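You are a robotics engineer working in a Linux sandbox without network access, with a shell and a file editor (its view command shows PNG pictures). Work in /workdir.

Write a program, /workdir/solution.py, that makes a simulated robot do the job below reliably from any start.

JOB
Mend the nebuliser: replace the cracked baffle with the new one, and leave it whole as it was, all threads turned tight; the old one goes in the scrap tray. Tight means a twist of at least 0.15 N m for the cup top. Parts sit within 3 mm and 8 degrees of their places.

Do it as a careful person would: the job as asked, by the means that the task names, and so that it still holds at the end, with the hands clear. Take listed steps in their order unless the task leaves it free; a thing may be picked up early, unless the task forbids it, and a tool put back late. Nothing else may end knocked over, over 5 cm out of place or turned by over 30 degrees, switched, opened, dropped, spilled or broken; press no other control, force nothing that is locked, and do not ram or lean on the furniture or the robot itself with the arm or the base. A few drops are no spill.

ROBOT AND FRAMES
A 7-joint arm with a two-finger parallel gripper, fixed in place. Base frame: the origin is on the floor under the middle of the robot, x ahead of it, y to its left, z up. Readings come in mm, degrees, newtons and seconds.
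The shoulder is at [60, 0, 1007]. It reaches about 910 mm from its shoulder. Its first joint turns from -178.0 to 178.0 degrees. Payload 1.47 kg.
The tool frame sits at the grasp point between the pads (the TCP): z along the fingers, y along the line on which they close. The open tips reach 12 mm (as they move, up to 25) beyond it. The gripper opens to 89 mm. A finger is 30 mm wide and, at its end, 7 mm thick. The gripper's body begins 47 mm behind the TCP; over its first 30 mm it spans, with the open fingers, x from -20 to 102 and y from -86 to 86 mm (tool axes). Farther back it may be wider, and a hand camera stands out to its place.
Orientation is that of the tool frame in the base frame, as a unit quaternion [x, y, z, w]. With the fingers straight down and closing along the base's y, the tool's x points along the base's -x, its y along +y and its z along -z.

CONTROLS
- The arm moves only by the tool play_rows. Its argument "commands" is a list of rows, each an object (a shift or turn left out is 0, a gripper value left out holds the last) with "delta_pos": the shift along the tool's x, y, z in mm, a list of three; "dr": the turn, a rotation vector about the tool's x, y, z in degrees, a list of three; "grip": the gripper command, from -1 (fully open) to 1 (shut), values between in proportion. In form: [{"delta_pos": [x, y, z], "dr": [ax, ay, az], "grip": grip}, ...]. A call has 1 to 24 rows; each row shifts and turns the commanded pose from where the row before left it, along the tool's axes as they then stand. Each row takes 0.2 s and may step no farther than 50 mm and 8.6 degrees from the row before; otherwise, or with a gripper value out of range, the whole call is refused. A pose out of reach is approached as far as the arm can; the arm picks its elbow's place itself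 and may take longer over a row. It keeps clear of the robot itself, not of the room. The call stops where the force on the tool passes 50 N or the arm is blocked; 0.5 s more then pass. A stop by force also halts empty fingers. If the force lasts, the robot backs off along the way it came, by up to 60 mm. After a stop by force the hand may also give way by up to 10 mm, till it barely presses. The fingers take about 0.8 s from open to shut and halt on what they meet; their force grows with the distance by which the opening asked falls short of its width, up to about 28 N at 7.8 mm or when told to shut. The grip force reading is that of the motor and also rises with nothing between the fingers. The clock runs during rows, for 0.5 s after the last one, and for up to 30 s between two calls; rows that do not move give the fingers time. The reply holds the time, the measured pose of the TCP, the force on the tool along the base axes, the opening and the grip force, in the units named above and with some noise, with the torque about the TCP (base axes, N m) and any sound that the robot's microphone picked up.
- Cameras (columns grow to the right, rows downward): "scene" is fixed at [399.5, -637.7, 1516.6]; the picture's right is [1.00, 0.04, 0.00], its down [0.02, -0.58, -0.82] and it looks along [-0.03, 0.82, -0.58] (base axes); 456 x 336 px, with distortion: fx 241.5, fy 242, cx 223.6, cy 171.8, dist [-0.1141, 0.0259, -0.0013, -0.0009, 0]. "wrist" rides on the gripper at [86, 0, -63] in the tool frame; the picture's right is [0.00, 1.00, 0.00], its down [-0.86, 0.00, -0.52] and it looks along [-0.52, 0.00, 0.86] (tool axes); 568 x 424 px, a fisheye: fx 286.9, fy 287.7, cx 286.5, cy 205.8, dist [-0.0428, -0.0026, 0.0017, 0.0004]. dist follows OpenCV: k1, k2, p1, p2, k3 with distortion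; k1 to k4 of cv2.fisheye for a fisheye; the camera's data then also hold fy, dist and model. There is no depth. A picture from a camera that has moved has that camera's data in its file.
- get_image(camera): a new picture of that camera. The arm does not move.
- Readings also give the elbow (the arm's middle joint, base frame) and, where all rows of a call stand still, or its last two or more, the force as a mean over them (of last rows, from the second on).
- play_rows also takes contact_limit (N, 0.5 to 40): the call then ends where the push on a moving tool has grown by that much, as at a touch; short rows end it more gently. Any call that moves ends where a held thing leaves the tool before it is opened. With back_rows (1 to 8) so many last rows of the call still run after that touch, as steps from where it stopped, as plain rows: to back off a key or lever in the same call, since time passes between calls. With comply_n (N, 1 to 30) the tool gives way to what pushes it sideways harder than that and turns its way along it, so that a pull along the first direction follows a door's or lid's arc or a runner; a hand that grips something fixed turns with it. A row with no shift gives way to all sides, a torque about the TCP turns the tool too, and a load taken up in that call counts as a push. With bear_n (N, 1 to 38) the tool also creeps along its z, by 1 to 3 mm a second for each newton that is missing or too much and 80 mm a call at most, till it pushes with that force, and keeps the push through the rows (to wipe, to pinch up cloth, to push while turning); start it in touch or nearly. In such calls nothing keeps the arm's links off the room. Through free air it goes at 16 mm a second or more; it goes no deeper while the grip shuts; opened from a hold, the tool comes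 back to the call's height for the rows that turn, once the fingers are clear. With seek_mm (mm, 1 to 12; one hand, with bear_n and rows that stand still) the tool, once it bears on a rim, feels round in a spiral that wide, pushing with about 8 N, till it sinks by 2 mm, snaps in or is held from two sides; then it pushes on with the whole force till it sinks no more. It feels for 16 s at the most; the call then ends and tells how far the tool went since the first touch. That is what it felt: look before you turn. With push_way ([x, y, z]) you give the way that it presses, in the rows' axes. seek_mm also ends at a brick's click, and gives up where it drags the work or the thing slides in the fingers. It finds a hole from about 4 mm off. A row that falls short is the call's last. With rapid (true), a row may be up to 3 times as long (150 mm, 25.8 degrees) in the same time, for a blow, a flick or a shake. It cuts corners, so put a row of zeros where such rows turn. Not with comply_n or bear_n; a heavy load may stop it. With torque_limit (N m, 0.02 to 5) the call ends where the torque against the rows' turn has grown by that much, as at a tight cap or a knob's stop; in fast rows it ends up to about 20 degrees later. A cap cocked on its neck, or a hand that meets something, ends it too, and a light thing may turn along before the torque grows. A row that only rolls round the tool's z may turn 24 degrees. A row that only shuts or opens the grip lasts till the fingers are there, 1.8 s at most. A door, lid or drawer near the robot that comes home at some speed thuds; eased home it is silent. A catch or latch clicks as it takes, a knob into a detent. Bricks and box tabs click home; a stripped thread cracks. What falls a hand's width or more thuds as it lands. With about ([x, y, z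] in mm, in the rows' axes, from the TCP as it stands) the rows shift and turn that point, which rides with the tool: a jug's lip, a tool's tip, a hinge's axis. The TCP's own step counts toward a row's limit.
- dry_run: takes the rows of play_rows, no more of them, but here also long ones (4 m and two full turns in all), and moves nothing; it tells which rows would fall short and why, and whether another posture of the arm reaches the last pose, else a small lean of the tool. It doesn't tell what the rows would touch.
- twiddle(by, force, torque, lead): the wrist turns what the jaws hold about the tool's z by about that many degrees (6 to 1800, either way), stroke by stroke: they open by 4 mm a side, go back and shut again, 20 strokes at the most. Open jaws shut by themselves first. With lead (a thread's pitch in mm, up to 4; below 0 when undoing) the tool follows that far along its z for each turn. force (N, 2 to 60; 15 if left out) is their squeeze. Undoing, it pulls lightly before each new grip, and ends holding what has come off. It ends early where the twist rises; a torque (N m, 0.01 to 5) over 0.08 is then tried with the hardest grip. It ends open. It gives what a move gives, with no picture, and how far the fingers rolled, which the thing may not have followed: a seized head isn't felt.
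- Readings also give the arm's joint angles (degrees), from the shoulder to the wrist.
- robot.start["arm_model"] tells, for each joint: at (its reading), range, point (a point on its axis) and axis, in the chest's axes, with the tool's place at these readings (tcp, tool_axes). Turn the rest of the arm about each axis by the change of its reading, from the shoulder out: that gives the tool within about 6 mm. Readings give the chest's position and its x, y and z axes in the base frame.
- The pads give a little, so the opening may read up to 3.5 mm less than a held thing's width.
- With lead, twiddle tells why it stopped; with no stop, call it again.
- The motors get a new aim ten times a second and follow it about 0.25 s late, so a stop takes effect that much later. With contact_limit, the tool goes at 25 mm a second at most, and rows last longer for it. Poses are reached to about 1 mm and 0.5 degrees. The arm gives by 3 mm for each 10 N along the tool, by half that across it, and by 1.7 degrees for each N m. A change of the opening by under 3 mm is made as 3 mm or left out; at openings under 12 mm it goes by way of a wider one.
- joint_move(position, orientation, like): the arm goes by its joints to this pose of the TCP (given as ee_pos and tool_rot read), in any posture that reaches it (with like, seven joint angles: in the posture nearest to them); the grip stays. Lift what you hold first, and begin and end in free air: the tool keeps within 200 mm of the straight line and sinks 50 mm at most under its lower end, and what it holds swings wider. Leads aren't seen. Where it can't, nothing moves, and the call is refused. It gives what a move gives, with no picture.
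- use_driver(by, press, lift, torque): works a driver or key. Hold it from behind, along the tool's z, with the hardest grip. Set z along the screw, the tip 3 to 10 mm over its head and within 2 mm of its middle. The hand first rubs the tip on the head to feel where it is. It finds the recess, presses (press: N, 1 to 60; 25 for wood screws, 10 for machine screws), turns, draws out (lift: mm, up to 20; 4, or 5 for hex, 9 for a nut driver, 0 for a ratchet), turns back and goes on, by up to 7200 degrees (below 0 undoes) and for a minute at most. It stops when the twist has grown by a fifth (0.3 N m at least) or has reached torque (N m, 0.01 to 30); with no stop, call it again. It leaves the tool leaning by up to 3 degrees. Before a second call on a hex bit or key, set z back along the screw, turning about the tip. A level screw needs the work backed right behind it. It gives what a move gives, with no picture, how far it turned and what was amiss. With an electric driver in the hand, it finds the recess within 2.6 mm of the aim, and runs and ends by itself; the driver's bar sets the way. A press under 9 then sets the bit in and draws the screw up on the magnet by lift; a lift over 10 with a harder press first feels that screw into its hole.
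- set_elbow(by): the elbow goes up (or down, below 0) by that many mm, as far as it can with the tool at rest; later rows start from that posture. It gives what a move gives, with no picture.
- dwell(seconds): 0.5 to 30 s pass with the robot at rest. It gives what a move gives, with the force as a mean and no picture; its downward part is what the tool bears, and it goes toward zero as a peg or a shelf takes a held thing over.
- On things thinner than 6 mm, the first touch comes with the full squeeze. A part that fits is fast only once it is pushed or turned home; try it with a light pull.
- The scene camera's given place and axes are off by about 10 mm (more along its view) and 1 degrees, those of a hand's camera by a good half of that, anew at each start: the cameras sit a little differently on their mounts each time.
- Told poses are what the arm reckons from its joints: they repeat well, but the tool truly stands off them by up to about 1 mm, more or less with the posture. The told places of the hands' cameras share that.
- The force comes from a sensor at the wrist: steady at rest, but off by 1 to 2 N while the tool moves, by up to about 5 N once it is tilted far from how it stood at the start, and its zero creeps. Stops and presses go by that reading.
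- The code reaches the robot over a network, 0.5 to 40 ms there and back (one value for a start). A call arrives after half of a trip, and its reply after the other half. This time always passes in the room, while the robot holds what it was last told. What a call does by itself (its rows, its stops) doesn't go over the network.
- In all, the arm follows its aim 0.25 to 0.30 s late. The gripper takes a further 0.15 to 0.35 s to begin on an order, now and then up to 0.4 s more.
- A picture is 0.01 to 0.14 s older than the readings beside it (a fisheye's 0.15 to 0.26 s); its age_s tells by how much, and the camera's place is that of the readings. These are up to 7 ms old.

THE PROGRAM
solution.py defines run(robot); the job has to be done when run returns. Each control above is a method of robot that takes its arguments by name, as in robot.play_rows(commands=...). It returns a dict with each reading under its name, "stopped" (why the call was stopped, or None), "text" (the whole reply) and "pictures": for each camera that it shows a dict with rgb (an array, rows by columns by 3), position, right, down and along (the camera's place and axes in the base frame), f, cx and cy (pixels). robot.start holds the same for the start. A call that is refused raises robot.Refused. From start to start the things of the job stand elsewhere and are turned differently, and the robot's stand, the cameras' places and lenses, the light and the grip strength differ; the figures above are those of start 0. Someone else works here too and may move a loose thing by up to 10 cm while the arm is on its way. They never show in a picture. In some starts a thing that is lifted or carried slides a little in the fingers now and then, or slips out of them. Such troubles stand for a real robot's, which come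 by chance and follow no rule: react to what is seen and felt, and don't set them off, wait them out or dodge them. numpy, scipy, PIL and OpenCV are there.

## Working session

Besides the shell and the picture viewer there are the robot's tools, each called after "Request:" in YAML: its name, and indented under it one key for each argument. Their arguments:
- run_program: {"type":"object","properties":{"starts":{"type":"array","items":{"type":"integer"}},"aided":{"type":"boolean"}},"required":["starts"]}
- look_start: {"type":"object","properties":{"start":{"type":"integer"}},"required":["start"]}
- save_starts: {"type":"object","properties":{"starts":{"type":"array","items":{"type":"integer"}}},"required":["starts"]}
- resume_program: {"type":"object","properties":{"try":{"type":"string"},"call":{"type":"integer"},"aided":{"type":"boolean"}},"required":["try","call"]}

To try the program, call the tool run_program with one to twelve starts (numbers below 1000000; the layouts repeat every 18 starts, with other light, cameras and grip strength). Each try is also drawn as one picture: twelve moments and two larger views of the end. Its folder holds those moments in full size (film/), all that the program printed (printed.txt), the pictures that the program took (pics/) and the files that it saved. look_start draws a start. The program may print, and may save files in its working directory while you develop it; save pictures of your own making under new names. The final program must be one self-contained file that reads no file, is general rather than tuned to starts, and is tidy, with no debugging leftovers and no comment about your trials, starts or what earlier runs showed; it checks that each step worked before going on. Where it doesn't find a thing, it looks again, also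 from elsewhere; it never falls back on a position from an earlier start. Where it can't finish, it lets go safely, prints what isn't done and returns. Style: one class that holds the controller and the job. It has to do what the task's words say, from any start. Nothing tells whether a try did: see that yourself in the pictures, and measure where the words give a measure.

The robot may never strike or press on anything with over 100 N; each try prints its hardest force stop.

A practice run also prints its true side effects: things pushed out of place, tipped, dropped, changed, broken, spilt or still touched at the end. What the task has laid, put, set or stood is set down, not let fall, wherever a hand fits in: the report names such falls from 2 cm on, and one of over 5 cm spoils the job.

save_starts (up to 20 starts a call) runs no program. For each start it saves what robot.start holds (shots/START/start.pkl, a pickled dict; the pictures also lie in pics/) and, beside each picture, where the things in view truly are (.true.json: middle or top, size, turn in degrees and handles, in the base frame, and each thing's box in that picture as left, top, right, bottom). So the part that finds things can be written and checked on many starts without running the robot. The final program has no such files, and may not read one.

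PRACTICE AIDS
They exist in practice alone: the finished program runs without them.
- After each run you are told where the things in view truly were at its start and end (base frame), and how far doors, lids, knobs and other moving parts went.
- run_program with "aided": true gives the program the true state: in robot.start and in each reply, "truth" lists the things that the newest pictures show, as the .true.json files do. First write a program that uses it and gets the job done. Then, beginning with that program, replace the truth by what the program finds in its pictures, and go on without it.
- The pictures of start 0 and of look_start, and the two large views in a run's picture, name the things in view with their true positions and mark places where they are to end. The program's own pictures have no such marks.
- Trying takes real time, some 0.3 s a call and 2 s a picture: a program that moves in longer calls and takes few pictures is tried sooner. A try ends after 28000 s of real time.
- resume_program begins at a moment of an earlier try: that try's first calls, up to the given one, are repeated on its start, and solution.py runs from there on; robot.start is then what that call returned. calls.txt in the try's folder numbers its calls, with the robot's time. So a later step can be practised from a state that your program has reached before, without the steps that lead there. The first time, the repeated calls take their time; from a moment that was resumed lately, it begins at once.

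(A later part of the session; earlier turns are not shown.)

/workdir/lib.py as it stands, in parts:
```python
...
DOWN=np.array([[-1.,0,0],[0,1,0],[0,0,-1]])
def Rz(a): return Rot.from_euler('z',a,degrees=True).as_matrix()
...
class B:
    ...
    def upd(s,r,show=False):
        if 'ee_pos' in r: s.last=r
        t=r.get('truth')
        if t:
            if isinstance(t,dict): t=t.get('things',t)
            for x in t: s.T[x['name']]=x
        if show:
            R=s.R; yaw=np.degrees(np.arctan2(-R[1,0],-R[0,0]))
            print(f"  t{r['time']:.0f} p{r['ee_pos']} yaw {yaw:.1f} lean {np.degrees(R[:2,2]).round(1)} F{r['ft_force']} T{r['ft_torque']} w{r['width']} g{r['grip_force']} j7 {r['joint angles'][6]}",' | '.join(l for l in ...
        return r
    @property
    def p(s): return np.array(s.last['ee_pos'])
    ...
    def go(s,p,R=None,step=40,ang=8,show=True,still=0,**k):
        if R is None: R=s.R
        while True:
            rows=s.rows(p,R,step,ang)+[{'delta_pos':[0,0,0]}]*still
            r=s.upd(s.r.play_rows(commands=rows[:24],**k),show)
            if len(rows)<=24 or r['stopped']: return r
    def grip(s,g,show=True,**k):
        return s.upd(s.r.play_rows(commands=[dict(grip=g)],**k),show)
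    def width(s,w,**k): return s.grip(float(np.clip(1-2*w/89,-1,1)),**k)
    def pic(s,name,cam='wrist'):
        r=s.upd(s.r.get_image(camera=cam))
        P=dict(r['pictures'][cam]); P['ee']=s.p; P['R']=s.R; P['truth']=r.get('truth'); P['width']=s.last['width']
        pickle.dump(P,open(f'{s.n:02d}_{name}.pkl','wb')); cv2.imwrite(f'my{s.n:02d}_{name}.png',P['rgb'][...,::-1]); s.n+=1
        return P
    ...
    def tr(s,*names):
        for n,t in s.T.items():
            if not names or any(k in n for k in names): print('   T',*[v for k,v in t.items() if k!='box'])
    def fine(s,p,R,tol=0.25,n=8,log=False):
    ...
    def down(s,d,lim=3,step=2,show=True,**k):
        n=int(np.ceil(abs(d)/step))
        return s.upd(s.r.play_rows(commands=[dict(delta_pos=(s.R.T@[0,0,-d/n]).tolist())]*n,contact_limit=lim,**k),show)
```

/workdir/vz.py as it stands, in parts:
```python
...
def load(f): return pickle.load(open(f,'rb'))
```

Request:
resume_program:
  try: "007_start0"
  call: 178
  aided: true

```text
start 0: the program ran to its end; ended at 352 s after 118 calls; force stops 0; side effects: none; picture: runs/009_start0/film.png
truly, at the start (base frame, mm): loan nebuliser middle [608.0, -31.0, 797.0], turned -73.0 degrees; new baffle middle [686.0, 165.0, 764.0], turned -97.0 degrees; cup top middle [619.0, -65.0, 868.0], turned -73.0 degrees; mouthpiece middle [607.0, -68.0, 898.0], turned -73.0 degrees; scrap tray inside top [738.0, -240.0, 744.0], turned -107.0 degrees
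truly, at the end (base frame, mm): loan nebuliser middle [610.0, -37.0, 797.0], turned -73.0 degrees; new baffle middle [621.0, -71.0, 852.0], turned -96.0 degrees; spray guard middle [570.0, 271.0, 761.0], turned -72.0 degrees; cup top middle [569.0, 170.0, 763.0], turned -35.0 degrees; mouthpiece middle [507.0, -220.0, 759.0], turned -73.0 degrees; cracked baffle middle [570.0, 271.0, 760.0], turned -72.0 degrees; scrap tray inside top [738.0, -240.0, 744.0], turned -107.0 degrees; scrap tray middle [738.0, -240.0, 755.0], turned -107.0 degrees; white spares tray middle [686.0, 165.0, 744.0], turned -97.0 degrees; nebuliser leaflet middle [988.0, 40.0, 873.0], turned -86.0 degrees
yaw -163.1 lean [0.3 0.1] F[-0.8, 0.2, 0.3] T[0.0, -0.08, -0.01] w15.0 g28.0 j7 -23.1 stopped in row 7: the force on the tool changed by as much as was asked; the commanded pose now lies on the row's line, as far along as the tool got
fine [2.7, 0.4, 0.6, 0.6, 1.2, 0.2]
(0, -1.3) [620.2 -71.1 907.8]
  t307 p[620.4, -71.2, 882.0] yaw -163.1 lean [ 0.4 -0.1] F[-0.1, 0.5, 0.1] T[-0.06, -0.02, -0.01] w15.0 g27.6 j7 -23.4 stopped in row 15: the force on the tool changed by as much as was asked; the commanded pose now lies on the row's line, as far along as the tool got
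fine [2.4, 1.2, 0.1]
(2, 0) [622.2 -70.1 907.7]
  t314 p[621.4, -70.5, 898.4] yaw -163.1 lean [0.1 0. ] F[-2.7, -0.2, -0.8] T[-0.04, 0.03, 0.0] w15.0 g28.1 j7 -23.3 stopped in row 7: the force on the tool changed by as much as was asked; the commanded pose now lies on the row's line, as far along as the tool got
fine [2.6, 1.1, 0.6, 0.5, 0.5, 0.4, 0.8, 0.8]
(0, 2) [620.9 -68.1 907.8]
  t324 p[621.0, -68.2, 899.8] yaw -163.1 lean [0.3 0.1] F[-0.3, 0.4, 0.3] T[-0.05, -0.01, 0.0] w15.0 g27.5 j7 -23.1 stopped in row 7: the force on the tool changed by as much as was asked; the commanded pose now lies on the row's line, as far along as the tool got
fine [2.0, 0.7, 0.9, 0.4, 0.4, 0.8, 0.7, 1.2]
(0, 0) [620.1 -70.3 907.9]
  t335 p[620.7, -70.6, 881.8] yaw -163.1 lean [0.3 0.1] F[-0.5, 0.3, 0.4] T[-0.03, -0.05, 0.0] w15.0 g27.8 j7 -23.3 stopped in row 15: the force on the tool changed by as much as was asked; the commanded pose now lies on the row's line, as far along as the tool got
fine [0.7, 1.0, 0.6, 0.4, 1.0, 0.5, 0.4, 0.9]
  t348 p[620.6, -70.6, 882.1] yaw -163.1 lean [0.3 0.1] F[-0.3, 0.7, 0.3] T[-0.1, -0.03, 0.0] w15.0 g28.0 j7 -23.3 stopped in row 15: the force on the tool changed by as much as was asked; the commanded pose now lies on the row's line, as far along as the tool got
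  t350 p[621.2, -70.4, 881.9] yaw -163.1 lean [0.4 0.2] F[-2.1, 0.7, 6.1] T[-0.02, 0.02, 0.01] w15.0 g27.9 j7 -23.4 
   T loan nebuliser [610.0, -37.0, 797.0] [180.0, 130.0, 114.0] -73.0 0 [740.0, 854.0]
   T new baffle [621.0, -71.0, 852.0] [24.0, 24.0, 40.0] -96.0 0 [832.0, 872.0]
  t351 p[621.0, -70.4, 882.0] yaw -163.1 lean [0.3 0.1] F[-0.4, 0.5, 0.0] T[-0.07, -0.06, 0.0] w34.3 g0.1 j7 -23.3 mean force: [-0.49, 0.59, 0.02]
  t352 p[619.1, -69.6, 926.0] yaw -163.1 lean [0. 0.] F[-0.2, 0.3, 0.3] T[-0.04, -0.04, -0.01] w34.3 g0.1 j7 -23.3 
   T new baffle [621.0, -71.0, 852.0] [24.0, 24.0, 40.0] -96.0 0 [832.0, 872.0]
```

```bash
cd /workdir; d=$(ls -d runs/* | tail -1); head -32 $d/printed.txt | cut -c1-150; tail -1 $d/calls.txt
```

```text
fine [0.9, 0.7, 0.7, 1.1, 0.5, 0.3, 0.5, 0.5]
  t214 p[686.6, 164.8, 794.1] yaw -163.0 lean [-0.1 -0. ] F[0.1, 0.4, -0.5] T[-0.07, 0.01, -0.01] w15.0 g27.9 j7 1.2 mean force: [0.13, 0.35, -0.41]
   T new baffle [685.0, 165.0, 899.0] [24.0, 24.0, 40.0] -97.0 0 [879.0, 919.0]
fine [0.5, 0.4, 0.3, 0.7, 0.7, 0.6, 0.9, 0.4]
(0, 0) [620.4 -70.3 908. ]
  t227 p[620.2, -70.4, 882.2] yaw -163.1 lean [0.1 0. ] F[-0.1, 0.2, 0.1] T[-0.03, -0.01, 0.0] w15.0 g27.7 j7 -23.1 stopped in row 15: the force on th
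fine [1.2, 0.9, 0.2]
(0.7, 0) [620.9 -70.2 908.2]
  t237 p[621.4, -70.8, 882.2] yaw -163.1 lean [0.1 0. ] F[-0.2, -0.2, 0.2] T[0.04, 0.0, 0.01] w15.0 g27.7 j7 -23.2 stopped in row 15: the force on the
fine [1.8, 0.5, 0.6, 0.9, 0.7, 0.8, 0.6, 0.9]
(-0.7, 0) [619.1 -69.4 907.6]
  t250 p[620.2, -70.4, 882.0] yaw -163.1 lean [0.1 0. ] F[-0.3, 0.5, 0.1] T[-0.07, -0.03, 0.0] w15.0 g28.1 j7 -23.2 stopped in row 15: the force on th
fine [1.9, 1.0, 0.9, 0.3, 0.1]
(1.3, 0) [621.7 -70.1 908.2]
  t260 p[621.4, -70.4, 881.9] yaw -163.1 lean [0.1 0. ] F[-0.3, 0.2, 0.4] T[-0.03, -0.03, 0.01] w15.0 g28.0 j7 -23.2 stopped in row 15: the force on t
fine [2.5, 0.9, 1.1, 0.8, 0.9, 0.6, 0.6, 0.5]
(-1.3, 0) [619.8 -70.9 907.9]
  t272 p[619.7, -70.1, 891.2] yaw -163.1 lean [0.3 0.1] F[0.8, 0.4, -0.8] T[-0.03, -0.09, 0.01] w15.0 g27.7 j7 -23.3 stopped in row 11: the force on t
fine [1.7, 0.1]
(0, 0.7) [620.4 -69.4 908. ]
  t278 p[620.5, -69.9, 882.0] yaw -163.1 lean [0.3 0.1] F[-0.3, 0.0, 0.0] T[0.02, -0.06, 0.01] w15.0 g28.0 j7 -23.2 stopped in row 15: the force on th
fine [1.2, 0.4, 0.5, 0.5, 0.4, 0.6, 0.7, 0.3]
(0, -0.7) [620.1 -70.8 908. ]
  t292 p[620.1, -70.8, 882.0] yaw -163.1 lean [0.3 0.1] F[0.1, 0.1, -0.1] T[-0.01, -0.05, 0.0] w15.0 g27.7 j7 -23.3 stopped in row 15: the force on th
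fine [2.1, 0.9, 0.2]
(0, 1.3) [620.2 -68.5 907.9]
  t298 p[620.5, -68.8, 899.9] yaw -163.1 lean [0.3 0.1] F[-0.8, 0.2, 0.3] T[0.0, -0.08, -0.01] w15.0 g28.0 j7 -23.1 stopped in row 7: the force on the
fine [2.7, 0.4, 0.6, 0.6, 1.2, 0.2]
(0, -1.3) [620.2 -71.1 907.8]
  t307 p[620.4, -71.2, 882.0] yaw -163.1 lean [ 0.4 -0.1] F[-0.1, 0.5, 0.1] T[-0.06, -0.02, -0.01] w15.0 g27.6 j7 -23.4 stopped in row 15: the force o
fine [2.4, 1.2, 0.1]
(2, 0) [622.2 -70.1 907.7]
296 352.4 s get_image
```

```bash
cd /workdir; sed -i 's/" | ".join/XX/' lib.py; python3 - <<'E'
s=open('lib.py').read()
s=s.replace("""' | '.join(l for l in r['text'].split('\\n') if not l.startswith(('chest','elbow','truth','pictures','time:'""","""' | '.join(l.replace('the force on the tool changed by as much as was asked','touch').replace("; the commanded pose now lies on the row's line, as far along as the tool got",'') for l in r['text'].split('\\n') if not l.startswith(('mean force','chest','elbow','truth','pictures','time:'""")
open('lib.py','w').write(s)
E
cat > e3.py <<'E'
def run(robot):
    b=B(robot)
    R=Rz(197)@DOWN
    c=[570,271]
    b.go([*c,930],R,show=False); b.width(42,show=False); b.go([*c,830],R,show=False); b.pic('s')
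    b.fine([*c,790],R,0.5,3); b.grip(1); b.down(-45,show=False); b.go([*c,930],R,show=False); b.pic('h'); b.tr('guard','crack')
    c=np.array([620.5,-70.5])
    b.go([*c,930],R,show=False)
    b.fine([*(c+[2,1]),924],R,0.5,3)
    b.upd(robot.play_rows(commands=[{'delta_pos':[0,0,0]}]*3,bear_n=6,seek_mm=4),True)
    b.pic('h'); b.tr('guard','new')
    b.down(b.p[2]-879); b.pic('h'); b.tr('guard','new')
    b.width(40);b.go([*c,930],R,show=False)
    t=[569.4,170.1]
    b.go([*t,930],R,show=False); b.width(65,show=False); b.go([*t,830],R,show=False); b.fine([*t,772],R,0.5,3); b.grip(1); b.go([*t,930],R,show=False)
    R2=Rz(300)@DOWN
    b.go([*c,930],R2,show=False); b.fine([*c,908],R2,0.5,3); b.down(35); b.pic('c'); b.tr('cup')
    b.down(1.5,lim=10)
    tot=0;end=False
    for k in range(4):
        for i in range(13):
            r=b.upd(robot.play_rows(commands=[{'dr':[0,0,5],'delta_pos':[0,0,3/72]}]*4,torque_limit=0.15)); tot+=20
            if i%3==0 or r['stopped'] or 'heard' in r: print(tot,b.p,b.last['ft_force'],b.last['ft_torque'][2],b.last.get('heard',''),r['stopped'])
            if r['stopped']: end=True;break
        b.pic('c'); b.tr('cup')
        if end: break
        b.width(62,show=False)
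        b.upd(robot.play_rows(commands=[{'dr':[0,0,-20]}]*13),True)
        b.grip(1)
    for i in range(12):
        b.upd(robot.play_rows(commands=[{'dr':[0,0,2]}]),True)
        if b.last['ft_torque'][2]>0.3: break
    b.pic('c'); b.tr('cup','loan')
E
cat lib.py e3.py > solution.py
```

```text
(no output)
```

Request:
resume_program:
  try: "009_start0"
  call: 296
  aided: true

```text
start 0: the program ran to its end; ended at 473 s after 83 calls; force stops 0; side effects: nb top is still touched; picture: runs/010_start0/film.png
truly, at the start (base frame, mm): loan nebuliser middle [608.0, -31.0, 797.0], turned -73.0 degrees; new baffle middle [686.0, 165.0, 764.0], turned -97.0 degrees; cup top middle [619.0, -65.0, 868.0], turned -73.0 degrees; mouthpiece middle [607.0, -68.0, 898.0], turned -73.0 degrees; scrap tray inside top [738.0, -240.0, 744.0], turned -107.0 degrees
truly, at the end (base frame, mm): loan nebuliser middle [609.0, -37.0, 797.0], turned -73.0 degrees; cup top middle [620.0, -71.0, 868.0], turned 67.0 degrees; mouthpiece middle [507.0, -220.0, 759.0], turned -73.0 degrees; cracked baffle middle [571.0, 271.0, 760.0], turned -72.0 degrees; scrap tray inside top [738.0, -240.0, 744.0], turned -107.0 degrees; scrap tray middle [738.0, -240.0, 755.0], turned -107.0 degrees; white spares tray middle [686.0, 165.0, 744.0], turned -97.0 degrees; nebuliser leaflet middle [988.0, 40.0, 873.0], turned -86.0 degrees
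6, -70.3, 882.8] yaw -59.7 lean [-0.1  0.3] F[0.0, -0.2, 0.3] T[-0.05, -0.03, -0.01] w44.5 g27.6 j7 -123.9 stopped in row 15: touch
   T cup top [620.0, -70.0, 874.0] [45.0, 45.0, 46.0] 69.0 0 [851.0, 897.0]
  t407 p[620.6, -70.3, 882.8] yaw -59.7 lean [-0.1  0.3] F[-0.7, 0.2, 2.1] T[-0.06, 0.04, -0.01] w44.5 g27.3 j7 -123.9 
20 [620.7 -70.2 882.6] [-0.6, 0.2, 2.4] 0.03  None
80 [620.7 -70.4 882. ] [-0.5, 1.1, 2.7] 0.03  None
140 [620.8 -70.5 881.5] [0.7, -1.5, -0.6] 0.03  None
200 [620.7 -70.5 881. ] [0.6, -2.3, -0.5] 0.02  None
260 [620.6 -70.2 880.6] [1.5, -3.2, -1.8] 0.03  None
   T cup top [620.0, -70.0, 872.0] [45.0, 45.0, 46.0] 169.0 0 [849.0, 895.0]
  t430 p[620.3, -69.8, 881.6] yaw -59.7 lean [-0.1  0.1] F[-0.6, 0.6, 0.0] T[-0.08, -0.08, -0.01] w61.5 g0.0 j7 -123.2 
  t432 p[620.2, -69.8, 881.6] yaw -59.7 lean [-0.1  0.1] F[-0.4, 0.5, -0.2] T[-0.08, -0.07, 0.0] w43.9 g27.6 j7 -123.1 
280 [620.4 -69.7 881.5] [0.1, 0.1, -0.2] 0.03  None
340 [621.1 -70.  881. ] [2.9, -0.1, 0.1] 0.03  None
400 [620.6 -70.8 880.6] [1.3, -2.1, 0.1] 0.04  None
460 [620.2 -71.4 880. ] [-0.2, -2.4, 0.1] 0.03  None
520 [619.7 -71.1 879.5] [-1.9, -2.0, 0.0] 0.04  None
   T cup top [620.0, -71.0, 869.0] [45.0, 45.0, 46.0] -92.0 0 [846.0, 893.0]
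  t454 p[620.5, -70.4, 881.5] yaw -59.8 lean [0.  0.3] F[-0.5, 0.2, -0.4] T[-0.02, -0.09, 0.0] w61.9 g0.1 j7 -123.0 
  t456 p[620.0, -70.4, 881.5] yaw -60.0 lean [-0.1  0.2] F[-0.1, -2.3, -0.5] T[-0.02, -0.06, 0.03] w44.9 g27.6 j7 -122.7 
540 [620.1 -70.3 881.3] [-0.2, -1.2, -0.3] 0.02  None
600 [620.4 -70.4 880.9] [0.2, -1.8, -0.1] 0.03  None
660 [620.4 -70.8 880.4] [0.8, -2.0, -0.3] 0.04  None
720 [619.8 -71.2 879.8] [-0.9, -1.2, 0.2] -0.22  stopped in row 4: the torque grew by the amount asked; the commanded pose is now the measured one
   T cup top [620.0, -71.0, 868.0] [45.0, 45.0, 46.0] 73.0 0 [845.0, 891.0]
  t470 p[619.8, -71.2, 879.8] yaw 104.3 lean [-0.4  0. ] F[0.0, -0.9, -0.1] T[-0.05, 0.01, 0.29] w44.9 g28.0 j7 63.8 
  t471 p[619.8, -71.2, 879.8] yaw 102.4 lean [-0.4  0. ] F[-0.5, -0.1, 0.1] T[-0.08, -0.03, 0.28] w44.9 g27.6 j7 65.5 
  t472 p[619.8, -71.2, 879.7] yaw 100.5 lean [-0.5  0.1] F[0.5, -0.2, -0.1] T[-0.01, 0.08, 0.25] w44.9 g27.9 j7 67.2 
  t473 p[619.7, -71.1, 879.7] yaw 99.1 lean [-0.4  0.2] F[0.1, -0.4, -0.2] T[0.04, 0.0, 0.69] w44.9 g28.2 j7 68.5 
   T loan nebuliser [609.0, -37.0, 797.0] [180.0, 130.0, 114.0] -73.0 0 [740.0, 854.0]
   T cup top [620.0, -71.0, 868.0] [45.0, 45.0, 46.0] 67.0 0 [845.0, 891.0]
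```

```bash
cd /workdir; d=$(ls -d runs/* | tail -1); head -22 $d/printed.txt | cut -c1-350; tail -1 $d/calls.txt
```

```text
  t361 p[569.7, 271.3, 790.3] yaw -163.1 lean [0.3 0.3] F[-0.2, 0.3, -0.1] T[-0.04, -0.02, 0.0] w22.8 g27.8 j7 16.8 
   T spray guard [570.0, 271.0, 901.0] [23.0, 23.0, 37.0] -72.0 0 [882.0, 919.0]
   T cracked baffle [571.0, 271.0, 760.0] [24.0, 24.0, 40.0] -72.0 0 [740.0, 780.0]
  t384 p[622.7, -68.2, 883.3] yaw -162.9 lean [-0.4 -1.4] F[-0.7, -0.5, 0.3] T[0.01, -0.11, 0.0] w22.8 g28.1 j7 -22.0 the tool went since the first touch: [-0.6, 1.4, -36.0] | stopped in row 3: it sank and bears again, or is held from two sides; the commanded pose is now the measured one
   T new baffle [622.0, -70.0, 853.0] [24.0, 24.0, 40.0] -99.0 7 [831.0, 875.0]
   T spray guard [622.0, -69.0, 855.0] [23.0, 23.0, 37.0] -71.0 8 [835.0, 875.0]
  t385 p[622.7, -68.2, 883.3] yaw -163.0 lean [-0.4 -1.4] F[-0.7, -0.3, 0.1] T[0.02, -0.09, 0.0] w22.8 g27.8 j7 -22.0 stopped in row 3: touch
   T new baffle [622.0, -70.0, 853.0] [24.0, 24.0, 40.0] -99.0 7 [831.0, 875.0]
   T spray guard [622.0, -69.0, 855.0] [23.0, 23.0, 37.0] -71.0 8 [835.0, 875.0]
  t386 p[622.6, -68.2, 883.3] yaw -163.0 lean [-0.4 -1.4] F[-0.4, -0.1, -0.4] T[0.0, -0.07, 0.0] w40.1 g0.1 j7 -22.0 
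  t395 p[569.5, 170.2, 771.8] yaw -163.0 lean [ 0.  -0.1] F[-0.5, 0.0, 0.1] T[0.01, -0.08, 0.0] w44.5 g27.9 j7 6.3 
  t406 p[620.6, -70.3, 882.8] yaw -59.7 lean [-0.1  0.3] F[0.0, -0.2, 0.3] T[-0.05, -0.03, -0.01] w44.5 g27.6 j7 -123.9 stopped in row 15: touch
   T cup top [620.0, -70.0, 874.0] [45.0, 45.0, 46.0] 69.0 0 [851.0, 897.0]
  t407 p[620.6, -70.3, 882.8] yaw -59.7 lean [-0.1  0.3] F[-0.7, 0.2, 2.1] T[-0.06, 0.04, -0.01] w44.5 g27.3 j7 -123.9 
20 [620.7 -70.2 882.6] [-0.6, 0.2, 2.4] 0.03  None
80 [620.7 -70.4 882. ] [-0.5, 1.1, 2.7] 0.03  None
140 [620.8 -70.5 881.5] [0.7, -1.5, -0.6] 0.03  None
200 [620.7 -70.5 881. ] [0.6, -2.3, -0.5] 0.02  None
260 [620.6 -70.2 880.6] [1.5, -3.2, -1.8] 0.03  None
   T cup top [620.0, -70.0, 872.0] [45.0, 45.0, 46.0] 169.0 0 [849.0, 895.0]
  t430 p[620.3, -69.8, 881.6] yaw -59.7 lean [-0.1  0.1] F[-0.6, 0.6, 0.0] T[-0.08, -0.08, -0.01] w61.5 g0.0 j7 -123.2 
  t432 p[620.2, -69.8, 881.6] yaw -59.7 lean [-0.1  0.1] F[-0.4, 0.5, -0.2] T[-0.08, -0.07, 0.0] w43.9 g27.6 j7 -123.1 
379 472.6 s get_image
```

```bash
cd /workdir; tail -12 runs/010_start0/calls.txt; cat > e3.py <<'E'
def run(robot):
    b=B(robot)
    def yaw(): R=b.R; return round(float(np.degrees(np.arctan2(-R[1,0],-R[0,0]))),1)
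    def turn(step,n,lim):
        out=[]
        for i in range(n):
            b.upd(robot.play_rows(commands=[{'dr':[0,0,step],'delta_pos':[0,0,step/120]}])); out.append((yaw(),b.last['ft_torque'][2]))
            if 'heard' in b.last: out.append(b.last['heard'])
            if b.last['ft_torque'][2]>lim: break
        print(*out)
    turn(3,20,0.1); turn(0.7,40,0.45); turn(-2,14,9); turn(3,20,0.1); turn(0.7,40,0.4); turn(0,2,9)
    b.width(65,show=False); c=np.array([620.3,-70.7])
    R=Rz(197)@DOWN
    b.go([*c,960],R,show=False); m=[519.1,-215.6]
    b.go([*m,960],R,show=False); b.width(48,show=False); b.go([*m,810],R,show=False); b.fine([*m,770],R,0.5,3); b.grip(1); b.go([*m,960],R,show=False); b.go([*c,960],R,show=False)
    b.fine([*c,927],R,0.4,4); b.down(22); b.pic('m'); b.tr('mouth')
    for i in range(12):
        b.upd(robot.play_rows(commands=[{'delta_pos':[0,0,1.5]}]),True)
        if b.last['ft_force'][2]>30: break
    b.pic('m'); b.tr('mouth')
E
cat lib.py e3.py > solution.py
```

```text
368 462.7 s play_rows
369 464.0 s play_rows
370 465.4 s play_rows
371 466.8 s play_rows
372 468.1 s play_rows
373 469.5 s play_rows
374 469.6 s get_image
375 470.3 s play_rows
376 471.1 s play_rows
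377 471.8 s play_rows
378 472.6 s play_rows
379 472.6 s get_image
```

Request:
resume_program:
  try: "010_start0"
  call: 371
  aided: true

```text
start 0: the program ran to its end; ended at 568 s after 119 calls; force stops 0; side effects: nb mouth is still touched; picture: runs/011_start0/film.png
truly, at the start (base frame, mm): loan nebuliser middle [608.0, -31.0, 797.0], turned -73.0 degrees; new baffle middle [686.0, 165.0, 764.0], turned -97.0 degrees; cup top middle [619.0, -65.0, 868.0], turned -73.0 degrees; mouthpiece middle [607.0, -68.0, 898.0], turned -73.0 degrees; scrap tray inside top [738.0, -240.0, 744.0], turned -107.0 degrees
truly, at the end (base frame, mm): loan nebuliser middle [609.0, -37.0, 797.0], turned -73.0 degrees; cup top middle [620.0, -71.0, 868.0], turned 68.0 degrees; mouthpiece middle [609.0, -74.0, 903.0], turned -73.0 degrees; cracked baffle middle [571.0, 271.0, 760.0], turned -72.0 degrees; scrap tray inside top [738.0, -240.0, 744.0], turned -107.0 degrees; scrap tray middle [738.0, -240.0, 755.0], turned -107.0 degrees; white spares tray middle [686.0, 165.0, 744.0], turned -97.0 degrees; nebuliser leaflet middle [988.0, 40.0, 873.0], turned -86.0 degrees
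06.8, -0.25) (109.0, -0.22) (110.7, -0.2) (112.8, -0.18) (115.0, -0.17) (116.9, -0.14) (119.3, -0.11) (121.2, -0.08) (123.1, -0.08) (125.2, -0.05)
(122.5, 0.09) (119.6, 0.11)
(118.9, 0.12) (118.2, 0.13) (117.6, 0.13) (116.8, 0.15) (116.2, 0.15) (115.5, 0.13) (114.7, 0.17) (113.9, 0.15) (113.7, 0.15) (113.0, 0.16) (112.2, 0.2) (111.4, 0.19) (110.7, 0.21) (109.9, 0.2) (109.4, 0.22) (108.7, 0.24) (108.0, 0.22) (107.4, 0.24) (106.5, 0.25) (106.0, 0.24) (105.4, 0.25) (104.5, 0.26) (104.1, 0.26) (103.4, 0.26) (102.6, 0.27) (101.8, 0.28) (101.1, 0.27) (100.3, 0.27) (99.8, 0.26) (99.1, 0.28) (98.5, 0.27) (97.7, 0.29) (97.5, 0.52)
(97.4, 0.51) (97.4, 0.51)
  t548 p[519.2, -216.1, 769.5] yaw -162.8 lean [-0.1 -0. ] F[-0.6, -0.1, -0.1] T[0.02, -0.1, 0.0] w26.9 g27.7 j7 -46.2 
  t558 p[620.1, -70.5, 918.3] yaw -162.9 lean [-0.2 -0. ] F[-0.8, 0.6, 0.8] T[-0.05, -0.07, 0.0] w26.9 g28.1 j7 -24.8 stopped in row 7: touch
   T mouthpiece [608.0, -74.0, 908.0] [27.0, 51.0, 39.0] -73.0 0 [889.0, 928.0]
  t559 p[620.1, -70.5, 918.3] yaw -162.9 lean [-0.2 -0. ] F[-1.0, 0.7, 2.1] T[-0.07, -0.06, 0.0] w26.9 g28.3 j7 -24.8 
  t560 p[620.0, -70.5, 917.9] yaw -162.9 lean [-0.2 -0. ] F[-1.9, 0.7, 4.1] T[-0.05, -0.02, 0.0] w26.9 g27.7 j7 -24.8 
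  t561 p[620.1, -70.5, 917.4] yaw -162.9 lean [-0.2 -0. ] F[-2.7, 0.7, 6.0] T[-0.04, 0.02, 0.0] w26.9 g27.8 j7 -24.8 
  t561 p[620.2, -70.3, 916.9] yaw -162.9 lean [-0.2 -0. ] F[-3.4, 0.8, 7.7] T[-0.03, 0.08, 0.0] w26.9 g27.4 j7 -24.8 
  t562 p[620.3, -70.4, 916.4] yaw -162.9 lean [-0.2 -0. ] F[-4.3, 1.0, 9.2] T[-0.04, 0.11, 0.01] w26.9 g28.1 j7 -24.8 
  t563 p[620.2, -70.5, 913.9] yaw -162.9 lean [-0.2 -0. ] F[-3.6, 1.1, 7.6] T[-0.06, 0.1, 0.0] w26.9 g28.2 j7 -24.8 
  t564 p[620.2, -70.5, 913.9] yaw -162.9 lean [-0.2 -0. ] F[-4.8, 1.1, 10.0] T[-0.05, 0.14, 0.01] w26.9 g27.5 j7 -24.8 
  t564 p[620.2, -70.5, 913.9] yaw -162.9 lean [-0.1 -0. ] F[-5.5, 1.3, 11.3] T[-0.06, 0.16, 0.0] w26.9 g27.9 j7 -24.8 
  t565 p[620.4, -70.5, 913.5] yaw -162.9 lean [-0.1 -0. ] F[-6.3, 1.4, 13.6] T[-0.05, 0.18, 0.01] w26.9 g27.9 j7 -24.8 
  t566 p[620.9, -70.5, 913.0] yaw -162.9 lean [0. 0.] F[-7.1, 1.4, 15.3] T[-0.01, 0.18, 0.0] w26.9 g27.6 j7 -24.8 
  t567 p[620.8, -70.5, 913.0] yaw -162.9 lean [ 0.1 -0.1] F[-6.2, 1.5, 16.3] T[-0.03, 0.17, 0.0] w26.9 g27.6 j7 -24.8 
  t568 p[620.8, -70.5, 912.8] yaw -162.9 lean [ 0.1 -0.1] F[-6.5, 1.5, 17.5] T[-0.02, 0.19, 0.0] w26.9 g28.1 j7 -24.8 
   T mouthpiece [609.0, -74.0, 903.0] [27.0, 51.0, 39.0] -73.0 3 [882.0, 924.0]
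```

```bash
cd /workdir; cat > e2.py <<'E'
def run(robot):
    b=B(robot)
    def lg(tag): print(tag,round(b.p[2],1),b.last['ft_force'],b.last['ft_torque'],b.last.get('heard',''),b.last['stopped'] or '')
    b.go([430,0,1080],Rz(100)@DOWN,show=False)
    b.go([520,0,1060],Rz(180)@DOWN,show=False); b.pic('s')
    c=np.array(b.T['cup top']['centre'])[:2]; yaw=b.T['cup top']['yaw']
    R=Rz(yaw+270)@DOWN
    b.go([*c,960],R,show=False); b.pic('above'); c=np.array(b.T['cup top']['centre'])[:2]
    b.width(50,show=False); b.go([*c,950],R,show=False)
    b.fine([*c,908],R,0.5,3)
    b.grip(1,show=False); z0=b.p[2]
    for i in range(14):
        F=np.array(b.last['ft_force']); d=np.array([F[0]*0.15,F[1]*0.15,np.clip((7+F[2])*0.35,0,3)])
        b.upd(robot.play_rows(commands=[{'delta_pos':(b.R.T@d).tolist()}]+[{'dr':[0,0,a]} for a in (5,5,-5,-5,-5,-5,5,5)])); lg('pull')
        if b.p[2]>z0+13: break
    b.pic('m'); b.tr('mouth','loan')
    if b.p[2]<z0+12: return
    b.down(-6,show=False); b.fine([*c,z0+17],R,0.5,3); b.down(15,show=False); lg('touch')
    for n in (8,14,20,26):
        b.upd(robot.play_rows(commands=[{'dr':[0,0,0]}]*8,bear_n=n,comply_n=1)); lg('bear')
    b.pic('m'); b.tr('mouth')
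E
cat lib.py e2.py > solution.py
```

```text
(no output)
```

Request:
run_program:
  starts: [0,1,2,3]
  aided: true

```text
start 0: the program ran to its end; ended at 42 s after 26 calls; force stops 0; side effects: nb top is still touched; nb mouth is still touched; picture: runs/012_start0/film.png
truly, at the start (base frame, mm): loan nebuliser middle [608.0, -31.0, 797.0], turned -73.0 degrees; new baffle middle [686.0, 165.0, 764.0], turned -97.0 degrees; cup top middle [619.0, -65.0, 868.0], turned -73.0 degrees; mouthpiece middle [607.0, -68.0, 898.0], turned -73.0 degrees; scrap tray inside top [738.0, -240.0, 744.0], turned -107.0 degrees
truly, at the end (base frame, mm): loan nebuliser middle [608.0, -31.0, 797.0], turned -73.0 degrees; new baffle middle [686.0, 165.0, 764.0], turned -97.0 degrees; cup top middle [619.0, -65.0, 868.0], turned -73.0 degrees; mouthpiece middle [607.0, -68.0, 898.0], turned -73.0 degrees; scrap tray inside top [738.0, -240.0, 744.0], turned -107.0 degrees; scrap tray middle [738.0, -240.0, 755.0], turned -107.0 degrees; white spares tray middle [686.0, 165.0, 744.0], turned -97.0 degrees; nebuliser leaflet middle [988.0, 40.0, 873.0], turned -86.0 degrees
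pull 909.3 [0.3, 2.8, -2.1] [0.02, -0.02, 0.11]  
pull 913.4 [-1.2, 0.5, 0.3] [0.04, 0.06, 0.0]  
pull 914.5 [-0.6, -0.1, 0.0] [0.01, -0.06, 0.03]  
pull 917.7 [-0.5, 0.1, 2.2] [0.01, -0.06, -0.01] pop 
pull 919.5 [-0.1, 0.3, -0.4] [-0.03, 0.0, -0.01]  
pull 922.0 [-0.1, -0.1, -0.3] [0.02, -0.02, 0.0]  
   T loan nebuliser [608.0, -31.0, 797.0] [180.0, 130.0, 114.0] -73.0 0 [740.0, 854.0]
   T mouthpiece [607.0, -69.0, 913.0] [27.0, 51.0, 39.0] -73.0 1 [893.0, 933.0]
touch 918.2 [-0.7, 0.6, 0.1] [-0.04, -0.05, -0.01]  stopped in row 6: the force on the tool changed by as much as was asked; the commanded pose now lies on the row's line, as far along as the tool got
bear 915.8 [0.0, 0.6, 7.2] [0.01, -0.04, 0.0]  
bear 912.6 [-2.3, 0.7, 14.1] [0.05, -0.06, 0.0]  
bear 911.8 [-0.2, -0.2, 18.5] [0.01, -0.07, 0.0]  
bear 904.1 [-2.4, 0.0, 24.6] [0.11, 0.16, -0.02] snap 
   T mouthpiece [607.0, -68.0, 898.0] [27.0, 51.0, 39.0] -73.0 0 [879.0, 918.0]

start 1: the program ran to its end; ended at 38 s after 24 calls; force stops 0; side effects: nb mouth is still touched; picture: runs/012_start1/film.png
truly, at the start (base frame, mm): loan nebuliser middle [608.0, 26.0, 797.0], turned -71.0 degrees; new baffle middle [638.0, 274.0, 764.0], turned 97.0 degrees; cup top middle [619.0, -7.0, 868.0], turned -71.0 degrees; mouthpiece middle [608.0, -11.0, 898.0], turned -71.0 degrees; scrap tray inside top [621.0, -222.0, 744.0], turned -73.0 degrees; green t-shirt middle [547.0, -463.0, 792.0], its own corners (two of the hem, then the upper outer ends) [[658.0, -438.0, 795.0], [654.0, -514.0, 789.0], [575.0, -530.0, 791.0], [578.0, -401.0, 792.0]], the middle of its top edge [659.0, -461.0, 791.0], 28% lying open; folded green t-shirt middle [566.0, -460.0, 771.0], turned -89.0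 degrees; scrap tray middle [621.0, -222.0, 755.0], turned -73.0 degrees; folded green t-shirt middle [565.0, -468.0, 750.0], turned -91.0 degrees
truly, at the end (base frame, mm): loan nebuliser middle [608.0, 26.0, 797.0], turned -71.0 degrees; new baffle middle [638.0, 274.0, 764.0], turned 97.0 degrees; cup top middle [619.0, -7.0, 868.0], turned -71.0 degrees; mouthpiece middle [608.0, -11.0, 902.0], turned -71.0 degrees; scrap tray inside top [621.0, -222.0, 744.0], turned -73.0 degrees; nebuliser leaflet middle [853.0, 78.0, 873.0], turned -100.0 degrees; scrap tray middle [621.0, -222.0, 755.0], turned -73.0 degrees; white spares tray middle [635.0, 230.0, 744.0], turned -91.0 degrees
pull 909.3 [0.4, -2.6, -1.8] [-0.05, -0.01, 0.13]  
pull 913.4 [-1.0, -0.4, 1.1] [-0.01, 0.06, 0.03]  
pull 915.1 [-0.3, 0.1, -0.1] [0.01, 0.0, 0.02]  
pull 917.8 [-0.2, 0.1, 1.5] [0.03, 0.01, 0.0] pop 
pull 920.6 [0.1, 0.1, -0.1] [-0.01, 0.02, -0.01]  
pull 923.0 [0.0, -0.2, -0.1] [0.03, 0.01, 0.01]  
   T loan nebuliser [608.0, 26.0, 797.0] [180.0, 130.0, 114.0] -71.0 0 [740.0, 854.0]
   T mouthpiece [608.0, -11.0, 914.0] [27.0, 51.0, 39.0] -71.0 1 [894.0, 934.0]
touch 918.1 [-0.2, -0.3, 0.5] [-0.02, 0.02, 0.0]  stopped in row 6: the force on the tool changed by as much as was asked; the commanded pose now lies on the row's line, as far along as the tool got
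bear 916.0 [-1.7, -0.5, 8.2] [-0.03, 0.04, 0.0]  
bear 912.9 [-0.8, 0.1, 12.6] [-0.01, 0.03, 0.0]  
bear 911.8 [-0.2, -0.3, 19.9] [0.01, 0.01, 0.0]  
bear 906.3 [-0.4, 0.5, 23.3] [0.04, 0.0, 0.0]  
   T mouthpiece [608.0, -11.0, 902.0] [27.0, 51.0, 39.0] -71.0 1 [882.0, 922.0]

start 2: the program did not end by itself; ended at 36758 s after 48573 calls; force stops 0; side effects: none; picture: runs/012_start2/film.png
truly, at the start (base frame, mm): loan nebuliser middle [414.0, -106.0, 797.0], turned -93.0 degrees; new baffle middle [485.0, 113.0, 764.0], turned -84.0 degrees; cup top middle [413.0, -141.0, 868.0], turned -93.0 degrees; mouthpiece middle [400.0, -140.0, 898.0], turned -93.0 degrees; scrap tray inside top [552.0, -327.0, 744.0], turned -77.0 degrees; white spares tray middle [485.0, 113.0, 744.0], turned -84.0 degrees
truly, at the end (base frame, mm): loan nebuliser middle [414.0, -106.0, 797.0], turned -93.0 degrees; new baffle middle [485.0, 113.0, 764.0], turned -84.0 degrees; cup top middle [413.0, -141.0, 868.0], turned -93.0 degrees; mouthpiece middle [400.0, -140.0, 898.0], turned -93.0 degrees; scrap tray inside top [552.0, -327.0, 744.0], turned -77.0 degrees; white spares tray middle [485.0, 113.0, 744.0], turned -84.0 degrees; nebuliser leaflet middle [784.0, -34.0, 873.0], turned -94.0 degrees

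start 3: the simulator could not run this start; take another
```

```bash
cd /workdir; ls runs; ls runs/012_start2 | head -20; head -12 runs/012_start2/calls.txt; tail -3 runs/012_start2/calls.txt; head -c 1500 runs/012_start2/printed.txt; df -h . | tail -1
```

```text
002_start1
003_start0
004_start0
005_start0
006_start0
007_start0
008_start0
009_start0
010_start0
011_start0
012_start0
012_start1
012_start2
012_start3
00_s.pkl
01_above.pkl
calls.txt
film
film.png
my00_s.png
my01_above.png
pics
printed.txt
solution.py
1 4.0 s play_rows
2 5.5 s play_rows
3 5.5 s get_image
4 6.3 s play_rows
5 6.3 s get_image
6 7.7 s play_rows
7 8.5 s play_rows
8 9.2 s play_rows
9 10.0 s play_rows
10 10.8 s play_rows
11 11.5 s play_rows
12 12.3 s play_rows
48571 36756.2 s play_rows
48572 36756.9 s play_rows
48573 36757.7 s play_rows
/dev/vda        252G  2.0G   80G   3% /
```

View /workdir/runs/012_start2/film.png

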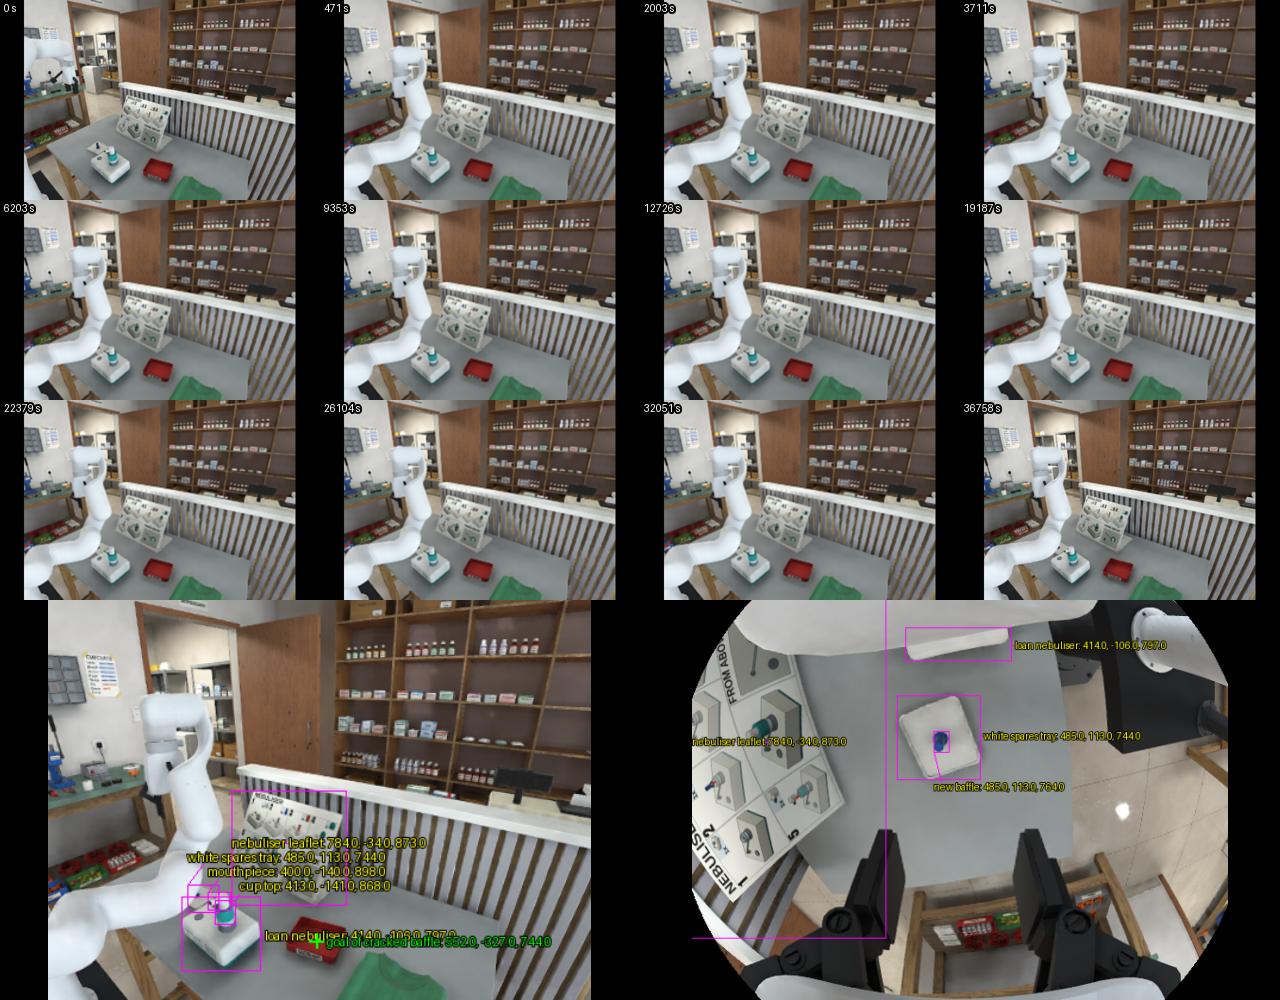

